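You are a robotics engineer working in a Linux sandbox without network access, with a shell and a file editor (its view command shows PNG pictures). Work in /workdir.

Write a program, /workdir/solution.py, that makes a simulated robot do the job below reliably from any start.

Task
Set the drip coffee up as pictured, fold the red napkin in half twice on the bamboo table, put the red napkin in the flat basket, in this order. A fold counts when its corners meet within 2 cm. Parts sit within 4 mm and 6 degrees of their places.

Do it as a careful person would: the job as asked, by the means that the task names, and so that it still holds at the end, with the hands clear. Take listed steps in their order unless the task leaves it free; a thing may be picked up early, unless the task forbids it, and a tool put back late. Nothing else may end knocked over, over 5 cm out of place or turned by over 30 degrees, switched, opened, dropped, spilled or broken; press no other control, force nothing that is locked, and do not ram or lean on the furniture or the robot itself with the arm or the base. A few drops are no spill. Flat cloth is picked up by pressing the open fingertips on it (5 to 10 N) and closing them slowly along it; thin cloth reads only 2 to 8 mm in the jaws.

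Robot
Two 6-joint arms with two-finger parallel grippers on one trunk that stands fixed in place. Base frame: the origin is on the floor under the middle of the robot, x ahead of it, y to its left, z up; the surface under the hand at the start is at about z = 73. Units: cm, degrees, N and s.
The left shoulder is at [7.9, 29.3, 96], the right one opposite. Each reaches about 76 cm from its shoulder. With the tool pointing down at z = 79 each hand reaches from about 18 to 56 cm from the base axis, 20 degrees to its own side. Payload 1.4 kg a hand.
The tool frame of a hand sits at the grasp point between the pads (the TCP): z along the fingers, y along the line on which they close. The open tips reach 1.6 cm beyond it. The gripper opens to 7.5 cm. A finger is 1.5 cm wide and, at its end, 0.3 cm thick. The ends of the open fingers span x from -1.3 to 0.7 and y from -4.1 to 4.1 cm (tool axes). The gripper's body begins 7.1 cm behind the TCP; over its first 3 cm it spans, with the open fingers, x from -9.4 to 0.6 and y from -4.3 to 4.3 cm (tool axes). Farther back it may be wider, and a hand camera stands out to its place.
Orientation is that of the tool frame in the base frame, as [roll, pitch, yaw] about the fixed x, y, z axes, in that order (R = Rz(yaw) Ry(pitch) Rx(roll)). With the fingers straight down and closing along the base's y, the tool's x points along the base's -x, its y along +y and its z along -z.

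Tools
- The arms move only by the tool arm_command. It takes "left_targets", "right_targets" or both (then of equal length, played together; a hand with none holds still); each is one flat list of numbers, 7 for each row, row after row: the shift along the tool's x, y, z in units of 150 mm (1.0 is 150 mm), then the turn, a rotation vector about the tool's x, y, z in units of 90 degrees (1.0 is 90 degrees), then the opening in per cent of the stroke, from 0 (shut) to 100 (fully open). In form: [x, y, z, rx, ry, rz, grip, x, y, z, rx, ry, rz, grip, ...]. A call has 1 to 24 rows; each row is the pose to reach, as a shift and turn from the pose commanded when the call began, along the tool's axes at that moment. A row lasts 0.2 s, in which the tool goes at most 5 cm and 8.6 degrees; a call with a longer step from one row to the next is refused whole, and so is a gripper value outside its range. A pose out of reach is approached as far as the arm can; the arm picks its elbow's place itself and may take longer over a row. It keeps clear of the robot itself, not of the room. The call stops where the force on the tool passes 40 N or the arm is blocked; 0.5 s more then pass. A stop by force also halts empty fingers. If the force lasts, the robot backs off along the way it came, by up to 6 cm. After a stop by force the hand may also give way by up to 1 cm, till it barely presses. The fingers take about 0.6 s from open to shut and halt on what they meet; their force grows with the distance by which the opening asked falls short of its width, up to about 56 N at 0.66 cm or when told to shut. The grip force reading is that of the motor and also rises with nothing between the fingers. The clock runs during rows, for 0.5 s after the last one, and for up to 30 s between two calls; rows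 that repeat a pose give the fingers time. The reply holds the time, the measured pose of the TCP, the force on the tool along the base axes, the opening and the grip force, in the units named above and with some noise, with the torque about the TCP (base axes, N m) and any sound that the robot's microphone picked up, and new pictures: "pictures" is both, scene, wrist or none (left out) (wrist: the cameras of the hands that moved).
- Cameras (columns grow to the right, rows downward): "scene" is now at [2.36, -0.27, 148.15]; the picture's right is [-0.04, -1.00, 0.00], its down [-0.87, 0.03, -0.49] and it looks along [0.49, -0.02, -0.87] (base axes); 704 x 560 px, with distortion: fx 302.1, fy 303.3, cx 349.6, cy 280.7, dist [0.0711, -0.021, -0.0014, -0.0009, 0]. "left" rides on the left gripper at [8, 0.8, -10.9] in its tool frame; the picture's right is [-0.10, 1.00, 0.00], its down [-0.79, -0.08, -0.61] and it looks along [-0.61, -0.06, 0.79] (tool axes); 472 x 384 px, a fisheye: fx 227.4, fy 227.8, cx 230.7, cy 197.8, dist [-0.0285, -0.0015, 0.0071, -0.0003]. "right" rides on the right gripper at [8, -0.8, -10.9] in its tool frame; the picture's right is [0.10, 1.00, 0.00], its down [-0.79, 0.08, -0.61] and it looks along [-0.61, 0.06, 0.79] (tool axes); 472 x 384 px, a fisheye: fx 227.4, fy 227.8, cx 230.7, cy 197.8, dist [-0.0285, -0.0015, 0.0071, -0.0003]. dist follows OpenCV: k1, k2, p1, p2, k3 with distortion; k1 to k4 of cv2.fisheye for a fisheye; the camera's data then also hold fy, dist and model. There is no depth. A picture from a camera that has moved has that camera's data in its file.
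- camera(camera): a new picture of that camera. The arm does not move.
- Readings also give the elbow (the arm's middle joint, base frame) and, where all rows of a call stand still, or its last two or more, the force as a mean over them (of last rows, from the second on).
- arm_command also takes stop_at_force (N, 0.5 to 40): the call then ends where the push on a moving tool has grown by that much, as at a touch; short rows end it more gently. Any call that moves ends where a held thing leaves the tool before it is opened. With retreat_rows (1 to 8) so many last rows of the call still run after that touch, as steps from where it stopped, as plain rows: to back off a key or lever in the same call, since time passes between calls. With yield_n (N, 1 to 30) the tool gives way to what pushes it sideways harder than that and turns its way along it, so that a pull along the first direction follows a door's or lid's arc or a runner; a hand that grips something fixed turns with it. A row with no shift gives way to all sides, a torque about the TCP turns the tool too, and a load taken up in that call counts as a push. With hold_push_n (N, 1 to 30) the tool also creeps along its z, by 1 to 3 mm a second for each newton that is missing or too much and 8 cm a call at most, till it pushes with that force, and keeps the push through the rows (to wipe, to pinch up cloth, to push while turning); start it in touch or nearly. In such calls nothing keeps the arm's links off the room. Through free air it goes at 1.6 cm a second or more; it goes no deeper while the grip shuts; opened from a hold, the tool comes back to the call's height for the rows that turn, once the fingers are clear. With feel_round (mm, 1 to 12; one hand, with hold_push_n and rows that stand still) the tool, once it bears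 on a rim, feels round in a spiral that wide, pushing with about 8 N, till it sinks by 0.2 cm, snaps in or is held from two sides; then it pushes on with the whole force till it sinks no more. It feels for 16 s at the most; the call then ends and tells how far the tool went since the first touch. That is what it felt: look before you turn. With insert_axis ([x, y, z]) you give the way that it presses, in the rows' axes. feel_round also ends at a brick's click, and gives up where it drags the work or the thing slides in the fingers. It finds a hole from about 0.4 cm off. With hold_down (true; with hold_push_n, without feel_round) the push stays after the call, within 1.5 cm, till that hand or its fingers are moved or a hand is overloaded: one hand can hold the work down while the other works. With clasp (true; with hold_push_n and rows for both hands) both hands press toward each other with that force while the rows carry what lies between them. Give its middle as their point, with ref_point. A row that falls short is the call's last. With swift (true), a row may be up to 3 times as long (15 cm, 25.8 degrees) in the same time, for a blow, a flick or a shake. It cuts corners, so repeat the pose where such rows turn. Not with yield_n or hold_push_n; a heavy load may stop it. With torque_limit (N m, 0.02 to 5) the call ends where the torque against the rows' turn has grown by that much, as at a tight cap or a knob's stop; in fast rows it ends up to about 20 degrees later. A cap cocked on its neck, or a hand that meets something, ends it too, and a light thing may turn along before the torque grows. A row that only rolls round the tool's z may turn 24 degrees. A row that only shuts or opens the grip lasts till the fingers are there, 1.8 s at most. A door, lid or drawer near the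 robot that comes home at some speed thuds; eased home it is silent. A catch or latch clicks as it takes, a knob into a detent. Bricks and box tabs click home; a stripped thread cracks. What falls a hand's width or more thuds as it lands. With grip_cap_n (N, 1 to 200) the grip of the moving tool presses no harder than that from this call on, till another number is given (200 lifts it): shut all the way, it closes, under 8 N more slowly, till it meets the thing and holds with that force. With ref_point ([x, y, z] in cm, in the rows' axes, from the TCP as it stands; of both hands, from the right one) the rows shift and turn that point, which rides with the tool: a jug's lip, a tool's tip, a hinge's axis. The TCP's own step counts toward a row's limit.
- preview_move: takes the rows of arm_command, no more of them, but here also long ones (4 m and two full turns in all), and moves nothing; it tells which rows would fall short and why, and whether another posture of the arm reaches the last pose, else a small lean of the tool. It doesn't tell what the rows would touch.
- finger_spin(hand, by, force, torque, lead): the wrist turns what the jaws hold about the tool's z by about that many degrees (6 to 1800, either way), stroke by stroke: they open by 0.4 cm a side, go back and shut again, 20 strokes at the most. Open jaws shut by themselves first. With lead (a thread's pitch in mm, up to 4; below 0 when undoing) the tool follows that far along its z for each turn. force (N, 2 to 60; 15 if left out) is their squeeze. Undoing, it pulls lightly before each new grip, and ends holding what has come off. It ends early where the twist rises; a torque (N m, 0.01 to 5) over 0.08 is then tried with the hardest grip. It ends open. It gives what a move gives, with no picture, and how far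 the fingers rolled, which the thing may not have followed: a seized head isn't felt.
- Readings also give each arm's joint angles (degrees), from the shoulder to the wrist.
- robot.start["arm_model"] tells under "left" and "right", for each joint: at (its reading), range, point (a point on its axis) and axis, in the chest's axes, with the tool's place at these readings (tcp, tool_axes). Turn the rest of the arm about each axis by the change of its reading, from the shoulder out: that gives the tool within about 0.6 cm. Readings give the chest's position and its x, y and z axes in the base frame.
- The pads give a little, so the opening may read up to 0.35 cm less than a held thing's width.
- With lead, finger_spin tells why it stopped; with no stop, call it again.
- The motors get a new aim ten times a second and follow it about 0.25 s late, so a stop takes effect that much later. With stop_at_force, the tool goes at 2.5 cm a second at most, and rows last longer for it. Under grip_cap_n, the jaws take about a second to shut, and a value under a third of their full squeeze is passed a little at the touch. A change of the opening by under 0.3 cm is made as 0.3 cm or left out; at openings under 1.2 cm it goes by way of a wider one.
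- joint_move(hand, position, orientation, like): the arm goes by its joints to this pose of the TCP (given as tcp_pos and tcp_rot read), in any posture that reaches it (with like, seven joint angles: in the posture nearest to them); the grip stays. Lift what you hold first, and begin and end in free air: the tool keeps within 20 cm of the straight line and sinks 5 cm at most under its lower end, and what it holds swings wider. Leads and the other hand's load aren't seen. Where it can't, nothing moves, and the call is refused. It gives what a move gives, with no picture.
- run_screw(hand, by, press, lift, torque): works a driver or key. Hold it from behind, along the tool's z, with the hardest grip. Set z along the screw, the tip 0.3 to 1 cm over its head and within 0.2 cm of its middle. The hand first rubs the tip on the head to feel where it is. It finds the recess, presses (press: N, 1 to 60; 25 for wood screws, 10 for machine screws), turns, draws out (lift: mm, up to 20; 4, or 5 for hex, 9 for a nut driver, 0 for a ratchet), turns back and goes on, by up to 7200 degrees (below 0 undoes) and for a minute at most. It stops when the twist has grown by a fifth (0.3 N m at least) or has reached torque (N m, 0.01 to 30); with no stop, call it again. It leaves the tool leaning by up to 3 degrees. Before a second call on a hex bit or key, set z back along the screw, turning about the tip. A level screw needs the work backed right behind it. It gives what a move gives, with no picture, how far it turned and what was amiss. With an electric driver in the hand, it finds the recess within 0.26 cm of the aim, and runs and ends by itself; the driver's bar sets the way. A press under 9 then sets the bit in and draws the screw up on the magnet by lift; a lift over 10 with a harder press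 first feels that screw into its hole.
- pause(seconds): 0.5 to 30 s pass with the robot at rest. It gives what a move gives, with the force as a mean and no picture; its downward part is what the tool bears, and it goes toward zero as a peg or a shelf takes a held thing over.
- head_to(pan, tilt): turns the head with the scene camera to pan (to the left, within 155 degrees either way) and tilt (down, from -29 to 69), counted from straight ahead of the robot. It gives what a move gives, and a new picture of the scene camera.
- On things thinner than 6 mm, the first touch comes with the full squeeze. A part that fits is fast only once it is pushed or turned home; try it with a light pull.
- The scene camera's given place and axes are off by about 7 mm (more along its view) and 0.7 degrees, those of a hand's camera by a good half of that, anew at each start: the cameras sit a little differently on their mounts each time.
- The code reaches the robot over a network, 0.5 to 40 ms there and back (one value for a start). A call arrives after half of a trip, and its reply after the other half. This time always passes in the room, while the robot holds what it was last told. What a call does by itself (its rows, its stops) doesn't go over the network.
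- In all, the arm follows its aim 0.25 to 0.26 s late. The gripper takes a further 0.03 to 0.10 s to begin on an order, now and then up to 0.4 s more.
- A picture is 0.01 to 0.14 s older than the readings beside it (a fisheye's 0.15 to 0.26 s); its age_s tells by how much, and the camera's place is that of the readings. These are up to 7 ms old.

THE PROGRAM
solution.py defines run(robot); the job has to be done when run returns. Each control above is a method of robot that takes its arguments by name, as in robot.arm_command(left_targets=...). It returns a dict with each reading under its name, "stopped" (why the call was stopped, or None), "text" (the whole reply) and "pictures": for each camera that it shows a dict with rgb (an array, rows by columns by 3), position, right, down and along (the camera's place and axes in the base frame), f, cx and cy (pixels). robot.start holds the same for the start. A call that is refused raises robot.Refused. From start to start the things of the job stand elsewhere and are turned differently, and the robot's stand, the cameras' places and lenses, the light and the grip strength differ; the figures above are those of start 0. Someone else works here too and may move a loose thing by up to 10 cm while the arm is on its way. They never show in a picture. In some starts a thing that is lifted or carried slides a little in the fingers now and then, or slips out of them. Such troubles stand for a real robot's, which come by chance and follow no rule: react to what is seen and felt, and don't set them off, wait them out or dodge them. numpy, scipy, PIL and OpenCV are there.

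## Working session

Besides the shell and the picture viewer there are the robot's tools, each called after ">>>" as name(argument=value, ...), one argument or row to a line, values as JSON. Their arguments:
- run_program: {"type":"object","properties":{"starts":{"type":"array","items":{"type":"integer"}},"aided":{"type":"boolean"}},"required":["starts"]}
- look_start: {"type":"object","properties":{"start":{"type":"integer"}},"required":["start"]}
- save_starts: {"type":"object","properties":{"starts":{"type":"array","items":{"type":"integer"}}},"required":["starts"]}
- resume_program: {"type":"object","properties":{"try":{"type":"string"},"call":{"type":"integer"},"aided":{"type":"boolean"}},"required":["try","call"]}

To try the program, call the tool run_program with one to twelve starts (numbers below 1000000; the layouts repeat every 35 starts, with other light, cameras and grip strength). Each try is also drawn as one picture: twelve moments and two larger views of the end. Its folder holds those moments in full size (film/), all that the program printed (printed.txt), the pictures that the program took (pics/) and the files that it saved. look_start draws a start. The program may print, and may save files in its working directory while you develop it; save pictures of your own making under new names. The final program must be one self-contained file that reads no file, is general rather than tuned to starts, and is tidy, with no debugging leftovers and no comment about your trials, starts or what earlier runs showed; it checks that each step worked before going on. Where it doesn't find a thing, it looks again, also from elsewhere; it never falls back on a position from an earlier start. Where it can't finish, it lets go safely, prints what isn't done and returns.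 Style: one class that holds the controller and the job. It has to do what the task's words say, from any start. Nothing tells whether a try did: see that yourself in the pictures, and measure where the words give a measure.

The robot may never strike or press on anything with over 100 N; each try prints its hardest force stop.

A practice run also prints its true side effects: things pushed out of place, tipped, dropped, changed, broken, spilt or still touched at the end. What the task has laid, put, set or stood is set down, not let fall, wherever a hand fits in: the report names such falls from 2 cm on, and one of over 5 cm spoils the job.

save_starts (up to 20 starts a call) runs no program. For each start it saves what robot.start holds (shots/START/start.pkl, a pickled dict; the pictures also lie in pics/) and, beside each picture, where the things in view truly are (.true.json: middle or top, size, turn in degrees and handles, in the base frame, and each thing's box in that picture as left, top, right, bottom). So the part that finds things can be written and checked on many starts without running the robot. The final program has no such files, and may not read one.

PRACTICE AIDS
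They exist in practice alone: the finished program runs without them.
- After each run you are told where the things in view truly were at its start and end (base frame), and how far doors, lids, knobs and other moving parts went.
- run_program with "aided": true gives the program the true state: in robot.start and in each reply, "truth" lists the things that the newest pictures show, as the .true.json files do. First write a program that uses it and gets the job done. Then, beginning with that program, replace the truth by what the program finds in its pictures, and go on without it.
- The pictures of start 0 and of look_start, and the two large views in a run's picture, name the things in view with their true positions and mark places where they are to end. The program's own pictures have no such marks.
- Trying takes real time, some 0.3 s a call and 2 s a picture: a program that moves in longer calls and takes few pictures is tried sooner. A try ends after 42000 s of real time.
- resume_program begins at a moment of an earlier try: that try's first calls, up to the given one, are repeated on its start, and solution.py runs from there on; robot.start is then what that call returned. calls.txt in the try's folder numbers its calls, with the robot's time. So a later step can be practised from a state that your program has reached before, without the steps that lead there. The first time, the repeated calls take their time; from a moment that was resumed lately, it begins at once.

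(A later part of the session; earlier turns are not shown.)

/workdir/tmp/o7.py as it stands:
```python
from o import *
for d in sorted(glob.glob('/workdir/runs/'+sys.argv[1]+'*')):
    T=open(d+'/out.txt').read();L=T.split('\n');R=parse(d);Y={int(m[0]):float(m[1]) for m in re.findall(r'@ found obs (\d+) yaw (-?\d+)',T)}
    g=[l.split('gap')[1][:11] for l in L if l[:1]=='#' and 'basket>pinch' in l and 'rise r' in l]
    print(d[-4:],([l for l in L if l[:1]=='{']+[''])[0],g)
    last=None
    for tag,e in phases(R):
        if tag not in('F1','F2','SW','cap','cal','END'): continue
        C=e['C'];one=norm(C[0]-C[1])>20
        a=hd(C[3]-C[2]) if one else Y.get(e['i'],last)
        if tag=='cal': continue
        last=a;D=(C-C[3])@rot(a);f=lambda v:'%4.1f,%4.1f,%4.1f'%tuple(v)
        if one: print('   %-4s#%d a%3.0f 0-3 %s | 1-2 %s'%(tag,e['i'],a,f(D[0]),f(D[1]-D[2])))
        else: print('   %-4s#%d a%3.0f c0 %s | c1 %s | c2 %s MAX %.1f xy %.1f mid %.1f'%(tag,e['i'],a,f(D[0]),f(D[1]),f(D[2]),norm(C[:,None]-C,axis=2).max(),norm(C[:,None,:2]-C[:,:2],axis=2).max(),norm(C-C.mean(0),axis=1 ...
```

View /workdir/tmp/a.png

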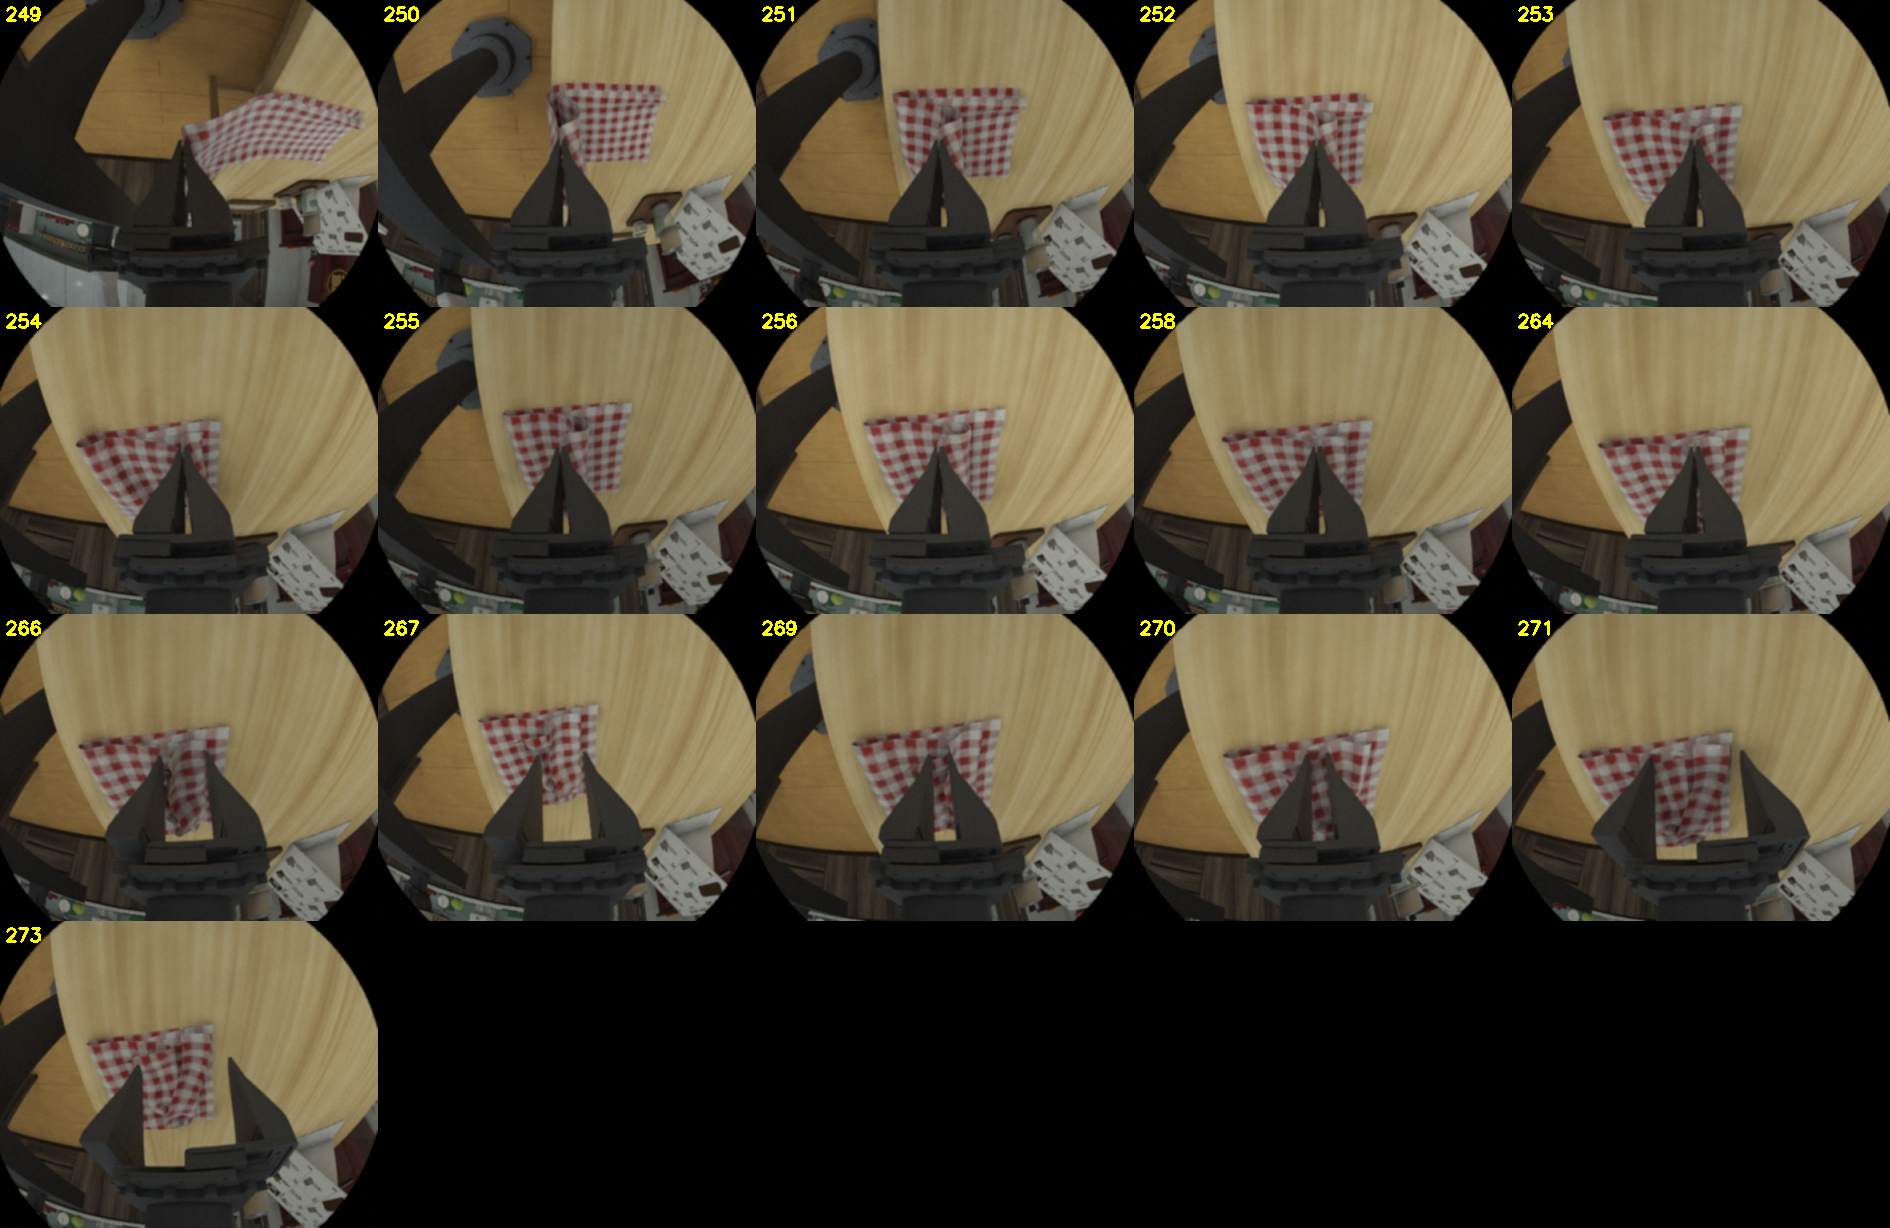

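View /workdir/tmp/b.png

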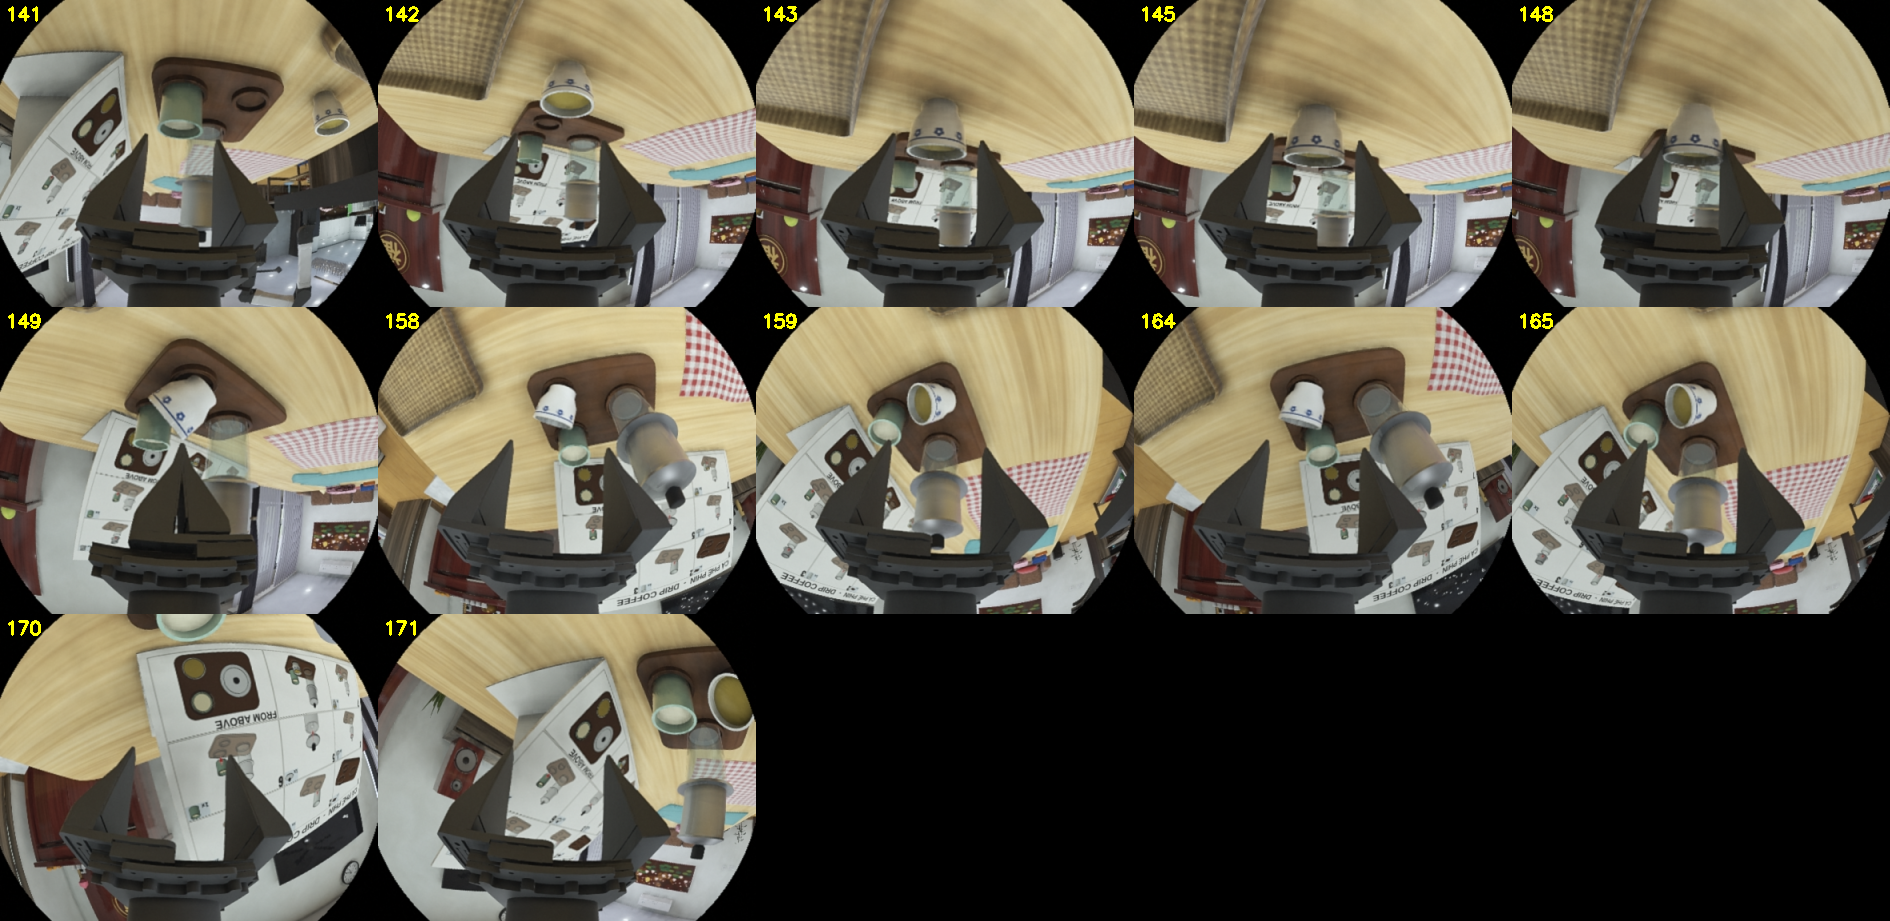

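```bash
cd /workdir/tmp; ls ../runs/057_start1409 | head; tail -n 130 ../runs/057_start1409/calls.txt | cut -c1-260 | head -20; python o7.py 056
```

```text
calls.txt
film
film.png
pics
printed.txt
solution.py
142 319.3 s arm_command
143 322.0 s arm_command
144 324.0 s arm_command
145 324.7 s arm_command
146 326.2 s arm_command
147 328.7 s arm_command
148 331.2 s arm_command
149 335.8 s arm_command
150 339.5 s arm_command
151 341.9 s arm_command
152 343.9 s arm_command
153 345.6 s arm_command
154 346.4 s arm_command
155 347.1 s arm_command
156 349.6 s arm_command
157 353.6 s arm_command
158 356.0 s arm_command
159 356.8 s joint_move
160 361.9 s arm_command
161 362.9 s head_to
1260 {'inset': 5.2, 'deep': 2.8, 'rs': 1.05} [' 0.28 33.3 ']
   F1  #125 a  8 0-3  1.1,-1.7, 0.1 | 1-2  1.7,-0.0, 0.1
   F2  #139 a  7 0-3  1.1,-1.6, 0.1 | 1-2  1.0, 0.4,-0.4
   F2  #177 a  8 c0  1.3,-0.6, 0.0 | c1  1.9, 0.2, 0.3 | c2  2.1,-0.4, 0.4 MAX 2.1 xy 2.1 mid 1.3
   SW  #182 a100 c0  1.2,-0.6, 0.0 | c1  1.7, 0.1, 0.3 | c2  1.9,-0.3, 0.4 MAX 1.9 xy 1.9 mid 1.2
   cap #187 a100 c0  1.3,-0.8, 0.0 | c1  1.3, 0.1, 0.3 | c2  0.1, 0.4, 0.5 MAX 1.8 xy 1.7 mid 1.0
   END #193 a119 c0  1.4,-0.6, 0.0 | c1  1.0, 0.4, 0.7 | c2  0.3, 0.7, 0.6 MAX 1.8 xy 1.7 mid 1.1
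1261 {'inset': 3.3, 'deep': 2.6, 'rs': 1.65} [' 0.29 32.5 ']
   F1  #115 a  9 0-3  0.9,-1.6, 0.5 | 1-2  1.9, 0.3, 0.1
   F2  #129 a  7 0-3  1.0,-1.6, 0.2 | 1-2  1.3, 0.5,-0.4
   F2  #169 a  9 c0  0.9,-0.6, 0.0 | c1  0.5, 0.4, 0.7 | c2  1.2,-1.4, 0.3 MAX 2.0 xy 2.0 mid 1.2
   SW  #174 a 90 c0  0.9,-0.6, 0.0 | c1  0.5, 0.4, 0.6 | c2  1.2,-1.5, 0.7 MAX 2.0 xy 2.0 mid 1.3
   cap #179 a 90 c0  0.9,-0.6, 0.0 | c1  0.2, 0.4, 0.6 | c2  0.0,-0.8, 0.7 MAX 1.4 xy 1.2 mid 0.8
   END #185 a113 c0  0.4,-0.3, 0.0 | c1 -0.6, 0.9, 0.5 | c2 -0.6, 0.1, 0.6 MAX 1.6 xy 1.6 mid 0.9
1263 {'inset': -3.8, 'deep': 2.2, 'rs': 1.05} [' 0.29 34.0 ']
   F1  #111 a  6 0-3  0.7,-1.6, 0.2 | 1-2  1.3, 0.2, 0.0
   F2  #125 a  5 0-3  1.1,-1.4, 0.3 | 1-2 -1.4, 0.5, 0.3
   F2  #139 a  5 0-3  0.9,-0.8, 0.4 | 1-2 -0.2, 0.4, 0.0
   F2  #177 a 11 c0  0.8, 1.0, 0.0 | c1  0.6, 0.5, 1.3 | c2 -0.4,-0.1, 0.5 MAX 1.7 xy 1.6 mid 1.0
   SW  #182 a 92 c0  0.8, 1.0, 0.0 | c1  0.5, 0.5, 1.3 | c2 -0.5,-0.1, 0.5 MAX 1.8 xy 1.7 mid 1.0
   cap #187 a 92 c0  0.7, 1.2, 0.0 | c1  0.3, 0.4, 1.3 | c2 -0.6,-0.3, 0.5 MAX 2.0 xy 2.0 mid 1.2
   END #193 a 87 c0  0.6, 0.8, 0.0 | c1 -0.2, 0.1, 1.6 | c2 -1.0,-0.3, 0.7 MAX 2.0 xy 1.9 mid 1.1
1264 {'inset': 5.2, 'deep': 2.8, 'rs': 1.65} [' 0.29 36.7 ']
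   F1  #113 a  9 0-3 -0.2,-1.4, 0.1 | 1-2  2.0,-0.3, 0.1
   F2  #127 a  7 0-3 -0.2,-1.3, 0.0 | 1-2  1.2, 0.0,-0.4
   F2  #161 a 16 c0  0.1,-0.8, 0.0 | c1 -0.7, 0.6, 0.4 | c2 -0.8, 0.6, 0.5 MAX 1.7 xy 1.6 mid 1.0
   SW  #166 a 91 c0  0.1,-0.7, 0.0 | c1 -0.7, 0.7, 0.3 | c2 -1.1, 1.1, 0.5 MAX 2.2 xy 2.2 mid 1.1
   cap #171 a 91 c0  0.1,-0.8, 0.0 | c1 -1.1, 0.8, 0.2 | c2 -2.2, 2.2, 0.0 MAX 3.8 xy 3.8 mid 2.2
   END #177 a110 c0 -0.1,-0.7, 0.1 | c1 -2.3, 1.0, 0.1 | c2 -3.3, 2.4, 0.1 MAX 4.4 xy 4.4 mid 2.5
1266 {'inset': 3.3, 'deep': 2.6, 'rs': 1.05} [' 0.19 32.3 ']
   F1  #128 a 10 0-3  0.5,-1.6, 0.4 | 1-2  1.1,-0.1, 0.1
   F2  #142 a  9 0-3  0.8,-1.4, 0.1 | 1-2  0.5, 0.3,-0.2
   F2  #176 a  5 c0  0.5, 0.1, 0.0 | c1  2.3,-0.1, 0.4 | c2  0.2, 0.1, 0.4 MAX 2.3 xy 2.3 mid 1.6
   SW  #181 a 95 c0  0.4, 0.1, 0.1 | c1  2.2,-0.1, 0.5 | c2 -0.1, 0.5, 0.4 MAX 2.3 xy 2.3 mid 1.6
   cap #186 a 95 c0  0.5, 0.1, 0.1 | c1  2.3,-0.2, 0.6 | c2 -2.1, 1.3, 0.0 MAX 4.7 xy 4.6 mid 2.5
   END #192 a114 c0  0.5, 0.2, 0.1 | c1  2.4,-0.2, 0.7 | c2 -2.9, 1.6, 0.0 MAX 5.7 xy 5.6 mid 3.2
1268 {'inset': -3.8, 'deep': 2.2, 'rs': 1.65} [' 0.28 31.4 ']
   F1  #148 a  9 0-3  0.7,-1.5, 0.2 | 1-2  1.5, 0.1, 0.0
   F2  #162 a  7 0-3  0.8,-1.4, 0.1 | 1-2  0.6, 0.1,-0.3
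   F2  #196 a 10 c0  0.4, 0.6, 0.1 | c1  1.3, 0.2, 0.2 | c2 -0.2,-0.5, 0.5 MAX 1.6 xy 1.6 mid 0.9
   SW  #201 a 90 c0  0.4, 0.6, 0.1 | c1  1.3, 0.2, 0.2 | c2 -0.2,-0.2, 0.6 MAX 1.6 xy 1.6 mid 0.9
   cap #206 a 90 c0  0.3, 0.7, 0.1 | c1  1.3, 0.0, 0.1 | c2  0.0, 0.0, 0.5 MAX 1.4 xy 1.3 mid 0.9
   END #212 a 85 c0  0.1, 0.5, 0.1 | c1  0.9,-0.5, 0.2 | c2 -0.2,-0.3, 0.4 MAX 1.4 xy 1.4 mid 0.9
1270 {'inset': 5.2, 'deep': 2.8, 'rs': 1.05} [' 0.3 54.0 ']
   F1  #47 a 16 0-3  0.7,-1.6, 0.2 | 1-2  1.2,-0.3, 0.1
   F2  #61 a 15 0-3  0.7,-1.6, 0.2 | 1-2  0.5, 0.2,-0.2
   F2  #101 a 11 c0  0.9,-0.2, 0.0 | c1  1.1, 0.1, 0.0 | c2  1.2,-0.8, 0.0 MAX 1.4 xy 1.4 mid 0.8
   SW  #106 a102 c0  0.9,-0.3, 0.0 | c1  1.0, 0.2, 0.1 | c2  1.0,-0.8, 0.0 MAX 1.3 xy 1.3 mid 0.8
   cap #111 a102 c0  0.9,-0.3, 0.0 | c1  0.2, 0.9, 0.1 | c2 -0.6, 1.1, 0.2 MAX 2.0 xy 2.0 mid 1.0
   END #117 a126 c0  0.9, 1.7, 0.0 | c1  0.5, 4.9, 0.0 | c2  0.1, 5.2, 0.0 MAX 5.2 xy 5.2 mid 3.0
1273 {'inset': 3.3, 'deep': 2.6, 'rs': 1.65} [' 0.99 32.5 ']
   F1  #113 a 10 0-3  0.9,-1.9, 0.1 | 1-2  1.7,-0.0, 0.1
   F2  #127 a  9 0-3  0.9,-1.8, 0.1 | 1-2  1.5, 0.4, 0.3
   F2  #165 a 11 c0  1.4,-0.9, 0.0 | c1  2.1,-0.0, 0.1 | c2  1.8, 0.0, 1.2 MAX 2.2 xy 2.1 mid 1.4
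   SW  #170 a 97 c0  1.4,-1.0, 0.0 | c1  2.2,-0.2, 0.1 | c2  1.7,-0.0, 1.2 MAX 2.2 xy 2.2 mid 1.4
   cap #175 a 97 c0  1.3,-1.0, 0.0 | c1  1.7,-0.1, 0.2 | c2  1.0, 0.2, 1.4 MAX 1.8 xy 1.7 mid 1.1
   END #181 a121 c0  1.5,-0.9, 0.0 | c1  1.0,-0.3, 1.2 | c2 -0.7, 0.8, 2.1 MAX 3.4 xy 2.7 mid 1.9
1274 {'inset': -3.8, 'deep': 2.2, 'rs': 1.05} []
   F1  #200 a  9 0-3  0.9,-1.9, 0.5 | 1-2  1.5, 0.2, 0.2
   F2  #214 a  7 0-3  1.0,-1.7, 0.2 | 1-2  1.1, 0.6,-0.4
   F2  #254 a  4 c0  1.2,-0.8, 0.0 | c1  0.6, 0.2, 0.6 | c2  1.8,-1.0, 0.2 MAX 2.1 xy 2.1 mid 1.1
   SW  #259 a 95 c0  1.2,-0.7, 0.0 | c1  0.6, 0.2, 0.6 | c2  1.7,-0.9, 0.2 MAX 1.9 xy 1.9 mid 1.0
1276 {'inset': 5.2, 'deep': 2.8, 'rs': 1.65} [' 0.98 31.2 ']
   F1  #107 a 12 0-3  0.9,-2.5, 0.4 | 1-2  1.6, 0.1, 0.0
   F2  #121 a 11 0-3  1.0,-2.5, 0.6 | 1-2  1.2, 0.6, 0.4
   F2  #159 a  8 c0  0.6,-1.0, 0.0 | c1  0.8, 0.6, 0.4 | c2 -0.6, 1.0, 0.4 MAX 2.3 xy 2.3 mid 1.2
   SW  #169 a 88 c0  0.2,-0.8, 0.0 | c1  0.6, 1.0, 0.2 | c2 -0.5, 2.3, 0.2 MAX 3.2 xy 3.2 mid 1.8
   cap #174 a 88 c0  0.3,-0.9, 0.0 | c1  0.7, 1.0, 0.2 | c2 -0.4, 2.3, 0.1 MAX 3.3 xy 3.3 mid 1.8
   END #180 a129 c0  0.8,-0.6, 0.0 | c1  0.3, 1.6, 0.0 | c2  0.4, 2.7, 0.1 MAX 3.3 xy 3.3 mid 1.7
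1279 {'inset': 3.3, 'deep': 2.6, 'rs': 1.05} [' 1.07 30.5 ']
   F1  #114 a  8 0-3  0.5,-1.5, 0.2 | 1-2  1.2,-0.7, 0.1
   F2  #128 a  7 0-3  0.6,-1.6, 0.1 | 1-2  0.6,-0.4, 0.1
   F2  #162 a 12 c0 -0.1, 1.0, 0.0 | c1  0.7, 0.1, 0.0 | c2 -0.8, 0.3, 0.5 MAX 1.6 xy 1.5 mid 0.8
   SW  #167 a 94 c0  0.1, 1.1, 0.0 | c1  0.8, 0.0, 0.0 | c2 -0.7, 0.4, 0.5 MAX 1.6 xy 1.5 mid 0.8
   cap #172 a 94 c0 -0.1, 1.0, 0.0 | c1  0.4, 0.2, 0.0 | c2 -1.3, 0.6, 0.5 MAX 1.8 xy 1.7 mid 1.1
   END #178 a104 c0  0.3, 1.3, 0.0 | c1  0.5, 0.6, 0.2 | c2 -1.5, 1.5, 0.4 MAX 2.1 xy 2.1 mid 1.5
1293 {'inset': -3.8, 'deep': 2.2, 'rs': 1.65} [' 0.26 33.3 ']
   F1  #119 a  9 0-3  0.6,-1.2, 0.1 | 1-2  1.2,-0.4, 0.2
   F2  #133 a  7 0-3  0.8,-1.2, 0.1 | 1-2  0.3, 0.2,-0.1
   F2  #167 a  7 c0  0.8,-0.1, 0.0 | c1  1.5, 0.0, 0.0 | c2  1.0, 0.4, 0.0 MAX 1.5 xy 1.5 mid 0.8
   SW  #172 a 98 c0  0.8,-0.2, 0.0 | c1  1.4, 0.0, 0.0 | c2  0.9, 0.4, 0.0 MAX 1.4 xy 1.4 mid 0.8
   cap #177 a 98 c0  1.0, 0.1, 0.0 | c1  1.5, 0.2, 0.0 | c2  1.0, 0.4, 0.0 MAX 1.6 xy 1.6 mid 0.9
   END #183 a 72 c0  1.1,-0.3, 0.0 | c1  1.4,-0.5, 0.0 | c2  0.9,-0.1, 0.0 MAX 1.5 xy 1.5 mid 0.9
```

```bash
cd /workdir/tmp; cat end.py | head -70; cat ../runs/057_start1409/pics/249_left.json | head -c 1500; cat ../build.sh
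```

```text
import numpy as np
from numpy.linalg import norm
D={1402:[[37.8,-24.4,73.5],[38.9,-24.5,74.4],[38.5,-26.0,74.3],[38.5,-25.1,73.5]],
1405:[[48.5,-33.8,73.5],[48.2,-34.4,73.6],[47.7,-35.5,74.1],[48.4,-34.6,73.5]],
1407:[[29.9,-38.4,73.5],[29.8,-38.1,73.7],[29.9,-39.6,74.0],[29.6,-39.6,73.5]],
1409:[[45.2,-40.9,73.7],[45.6,-44.3,74.1],[46.9,-52.3,75.4],[45.3,-42.2,73.5]],
1411:[[34.7,-24.3,73.5],[34.0,-24.7,74.0],[33.5,-27.2,73.9],[34.4,-25.9,73.5]],
1412:[[37.9,-34.4,73.7],[39.3,-35.3,74.0],[38.2,-36.7,73.9],[38.0,-35.2,73.6]],
1415:[[46.5,-26.8,73.5],[45.8,-26.1,73.7],[46.0,-27.0,73.8],[46.6,-27.9,73.5]],
1417:[[46.0,-35.1,73.5],[45.2,-35.3,73.8],[45.7,-35.7,73.8],[45.1,-36.4,73.5]],
1422:[[46.2,-25.4,73.6],[46.3,-26.2,74.9],[46.4,-26.9,74.7],[47.0,-25.7,73.5]],
1426:[[36.4,-33.9,74.2],[36.3,-34.1,74.4],[37.7,-34.4,73.9],[36.1,-34.9,73.5]],
1434:[[39.8,-28.0,73.5],[39.8,-28.6,74.3],[40.9,-29.2,74.1],[39.6,-29.0,73.5]]}
a=np.radians(75);R=np.array([[np.cos(a),-np.sin(a),0],[np.sin(a),np.cos(a),0],[0,0,1]]);A=[]
np.set_printoptions(precision=1,suppress=True)
for k,C in D.items():
    C=np.array(C);O=(C-C[3])@R;print(k,*O[:3],'MAX %.2f xy %.2f mid %.1f'%(norm(C[:,None]-C,axis=2).max(),norm(C[:,None,:2]-C[:,:2],axis=2).max(),norm(C-C.mean(0),axis=1).max()))
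    if k!=1409: A.append(O[:3])
print(np.mean(A,0).round(2).tolist(),np.std(A,0).round(2).tolist())
{"position": [25.23, 20.61, 86.67], "right": [0.9864, 0.1107, -0.1217], "down": [0.1558, -0.3912, 0.9071], "along": [0.0527, -0.9137, -0.4031], "f": 227.4, "cx": 230.7, "cy": 197.8, "fy": 227.8, "dist": [-0.0285, -0.0015, 0.0071, -0.0003], "model": "fisheye", "age_s": 0.246}#!/bin/bash
cd /workdir; cat src/[0-9]*.py > tmp/core.py
cp tmp/core.py solution.py; for f in "$@"; do cat tmp/$f.py >> solution.py; done
python3 -c "import ast;ast.parse(open('/workdir/solution.py').read())"
```

```bash
cd /workdir; grep -n "def fallen_poses" -A22 src/*.py | cut -d- -f2- | cut -c1-150; grep -n "def fit_on_table" -A25 src/*.py| cut -d- -f2- | cut -c1-150; grep -n "def plan_righting" -A40 src/*.py| cut -d- -f2- | cut -c1-150; grep -n "def grounded" -A14 src/*.py| cut -d- -f2- | cut -c1-150;  grep -n "def has_fallen" -A8 src/*.py| cut -d- -f2- | cut -c1-150; grep -n "def table_doubt" -A10 src/*.py| cut -d- -f2- | cut -c1-150
```

```text
src/35_search.py:33:def fallen_poses(name, spot):
34-    """The ways in which a part may lie at a spot: on its side, or upside down."""
35-    ways = [(0, 180), *itertools.product(range(0, 360, 15), FALLEN[name][0])]
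36-    return [resting(name, spot, yaw, tilt) for yaw, tilt in ways]
37-
38-
39-def table_doubt(pose, slide, angle, sink=0.02, lean=0.1):
40-    """The standard deviations, in its own axes, of a thing that may slide and turn on the table."""
41-    up = abs(pose[2, :3])
42-    return np.concatenate([slide * (1 - up) + sink * up, angle * up + lean * (1 - up)])
43-
44-
45-def search_table(picture, camera, name, fallen):
46-    """Likely poses of a thing that stands, or has fallen over, anywhere on the table; the best match first."""
47-    step = 0.4 if name in BODIES else 0.8
48-    yaws = {'server': range(0, 180, 9), 'basket': range(0, 90, 9)}.get(name, [0])
49-    stances = fallen_poses(name, [0, 0]) if fallen else [shift(z=TABLE) @ turn(2, yaw) for yaw in yaws]
50-    tile = np.array(list(itertools.product(np.arange(-6, 6, step), np.arange(-6, 6, step), [0])))
51-    seen, finds = invert(camera), []
52-    for x, y in itertools.product(range(24, 80, 12), range(-60, 42, 12)):
53-        colour = likeness(picture, seen @ shift(x, y) @ stances[0], name, tile @ seen[:3, :3].T, fallen)
54-        grid, colour = tile[colour > 0.2], colour[colour > 0.2]
55-        for pose in shift(x, y) @ stances if len(grid) else []:
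src/35_search.py:70:def fit_on_table(picture, camera, name, pose, doubt):
71-    """Fits a thing that lies about so on the table; returns its score, the share of its edges found, and its pose."""
72-    def edges_at(pose):
73-        return unhidden_edges(name, {name: camera @ pose}, camera[:3, 3])
74-
75-    spread, none = np.diag(table_doubt(pose, doubt, 4, doubt / 8, 0.3)) ** 2, np.zeros((1, 3))
76-    seen, share, _ = fit_edges(picture, invert(camera) @ pose, spread, edges_at)
77-    score = match(picture, seen, edges_at(seen), none) * likeness(picture, seen, name, none, has_fallen(name, pose))
78-    return score[0], share, camera @ seen
79-
80-
81-def find_on_table(picture, camera, name, fallen):
82-    """The search's poses, fitted and scored, the best first."""
83-    finds = [fit_on_table(picture, camera, name, pose, 0.4) for pose in search_table(picture, camera, name, fallen)]
84-    return sorted(finds, key=lambda find: -find[0] - fallen * find[1])
85-
86-
87-# The spots of the table at which pictures are read for cloth and for the table's edge.
88-PITCH = 0.2
89-GRID = np.dstack(np.meshgrid(np.arange(12, 85, PITCH), np.arange(-68, 58, PITCH), TABLE + 0.2, indexing='ij'))
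90-
91-
92-def from_above(picture, camera):
93-    """The picture's planes at the grid's spots, with colours beyond the table's, and where they can be seen."""
94-    pixels = project(picture, carry(invert(camera), GRID))
95-    return sample(picture['planes'], pixels) - picture['tint'], sample(picture['clear'], pixels) > 0.9
src/40_plan.py:160:def plan_righting(name, poses, cloth, edge):
161-    """A hand and its poses for taking a fallen part and putting it down upright, or else lying handier for that."""
162-    pose, others = poses[name], {other: pose for other, pose in poses.items() if other != name}
163-    on_top, spots = pose[2, 2] < -0.7, [middle_of(name, pose), *free_spots(others, cloth, edge)[:12:3]]
164-    starts = [pose @ turn(2, roll) for roll in range(0, 360, 20 if on_top else 180)]
165-    for tilt in (95,) if on_top else (6, 18, FALLEN[name][0][0]):
166-        places = itertools.product(*((spots, range(0, 360, 30)) if tilt < 45 else (spots[1:], (90, 110, 250, 270))))
167-        ends = [resting(name, spot, yaw, tilt) @ turn(2, roll) for spot, yaw in places for roll in (0, 180)]
168-        merit, *plan = plan_turn(name, others, starts, ends)
169-        if merit > (0.2 if tilt == 6 else 0):
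170-            return plan
171-    raise RuntimeError(f'there is no room to stand the {name} up')
172-
173-
174-def ring_grip(way, poses):
175-    """The merit, hand, width and pose in the server's frame of the best grip round a ring for sliding it along way."""
176-    grips, leans, swings = [(-np.inf,)], range(16, 53, 6), range(-80, 81, 10)
177-    for (x, y, radius), hand, lean, swing in itertools.product(SEATS.values(), SIDE, leans, swings):
178-        foot, width = carry(way[0], [x, y, BOARD + 0.1]), 2 * (radius + RING_WALL)
179-        grip = invert(way[0]) @ tips_pose(foot, heading(outward(hand, foot)) + swing, lean)
180-        slack = min(leeway(hand, pose @ grip) for pose in way[::2])
181-        if slack > 3:
182-            room = clearance([pose @ grip for pose in way], opening(width), poses, ['server'])
183-            merit = min(room, 1.2) - 0.7 - 10 * (room < 0.7) + min(slack, 10) / 20 - lean / 200
184-            grips.append((merit, hand, width, grip))
185-    return max(grips, key=lambda grip: grip[0])
186-
187-
188-def plan_slide(poses, cloth, wanted):
189-    """A short way for the empty server to where its seating merit is over wanted, and a grip for it; or None."""
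190-    outline = np.array([[x, y, 1] for x in np.linspace(-6.4, 6.4, 7) for y in np.linspace(-4.7, 4.7, 4)])
191-    others, ways = {name: pose for name, pose in poses.items() if name not in ('server', 'table')}, []
192-    for x, y, angle in itertools.product(range(-8, 1), range(-6, 7, 3), range(-78, 79, 13)):
193-        way = [shift(x * share, y * share) @ poses['server'] @ turn(2, angle * share) for share in np.linspace(0, 1, 5)]
194-        balls = np.array([np.column_stack([carry(pose, outline), np.full(len(outline), 2.07)]) for pose in way])
195-        free = all(distance(balls[1:], *other) > min(1.0, distance(balls[0], *other)) for other in others.items())
196-        if free and distance(np.column_stack([cloth, np.ones(len(cloth))]), 'server', way[-1]) > 0:
197-            big, pot, tea = (norm(carry(way[-1], [*ring[:2], 0])[:2] - [6, -30]) for ring in SEATS.values())
198-            effort = 0.4 * np.hypot(x, y) + abs(angle) / 15 + 3 * (np.hypot(x, y) > 4.5 or abs(angle) > 30)
199-            ways.append((max(2 * max(pot + 1, tea - 1) - big, 64) + effort, len(ways), way))
200-    for _, _, way in sorted(ways)[:6]:
src/35_search.py:23:def grounded(name, pose):
24-    """A part's pose, raised or lowered until it touches the table."""
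25-    return shift(z=TABLE - carry(pose, np.vstack(HULLS[name]))[:, 2].min()) @ pose
26-
27-
28-def resting(name, spot, yaw, tilt):
29-    """The pose of a part that touches the table at a tilt toward yaw, with its middle over a spot."""
30-    return grounded(name, shift(*spot[:2]) @ turn(2, yaw) @ turn(1, tilt) @ shift(z=-HEIGHTS[name] / 2))
31-
32-
33-def fallen_poses(name, spot):
34-    """The ways in which a part may lie at a spot: on its side, or upside down."""
35-    ways = [(0, 180), *itertools.product(range(0, 360, 15), FALLEN[name][0])]
36-    return [resting(name, spot, yaw, tilt) for yaw, tilt in ways]
37-
src/30_vision.py:115:def has_fallen(name, pose):
116-    return name in FALLEN and pose[2, 2] < 0.8
117-
118-
119-def thing_edges(name, pose, eye):
120-    """The edges of a thing that face an eye, in the thing's frame."""
121-    eye = carry(invert(pose), eye)
122-    if name == 'napkin':
123-        return hem_edges()
src/35_search.py:39:def table_doubt(pose, slide, angle, sink=0.02, lean=0.1):
40-    """The standard deviations, in its own axes, of a thing that may slide and turn on the table."""
41-    up = abs(pose[2, :3])
42-    return np.concatenate([slide * (1 - up) + sink * up, angle * up + lean * (1 - up)])
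43-
44-
45-def search_table(picture, camera, name, fallen):
46-    """Likely poses of a thing that stands, or has fallen over, anywhere on the table; the best match first."""
47-    step = 0.4 if name in BODIES else 0.8
48-    yaws = {'server': range(0, 180, 9), 'basket': range(0, 90, 9)}.get(name, [0])
49-    stances = fallen_poses(name, [0, 0]) if fallen else [shift(z=TABLE) @ turn(2, yaw) for yaw in yaws]
```

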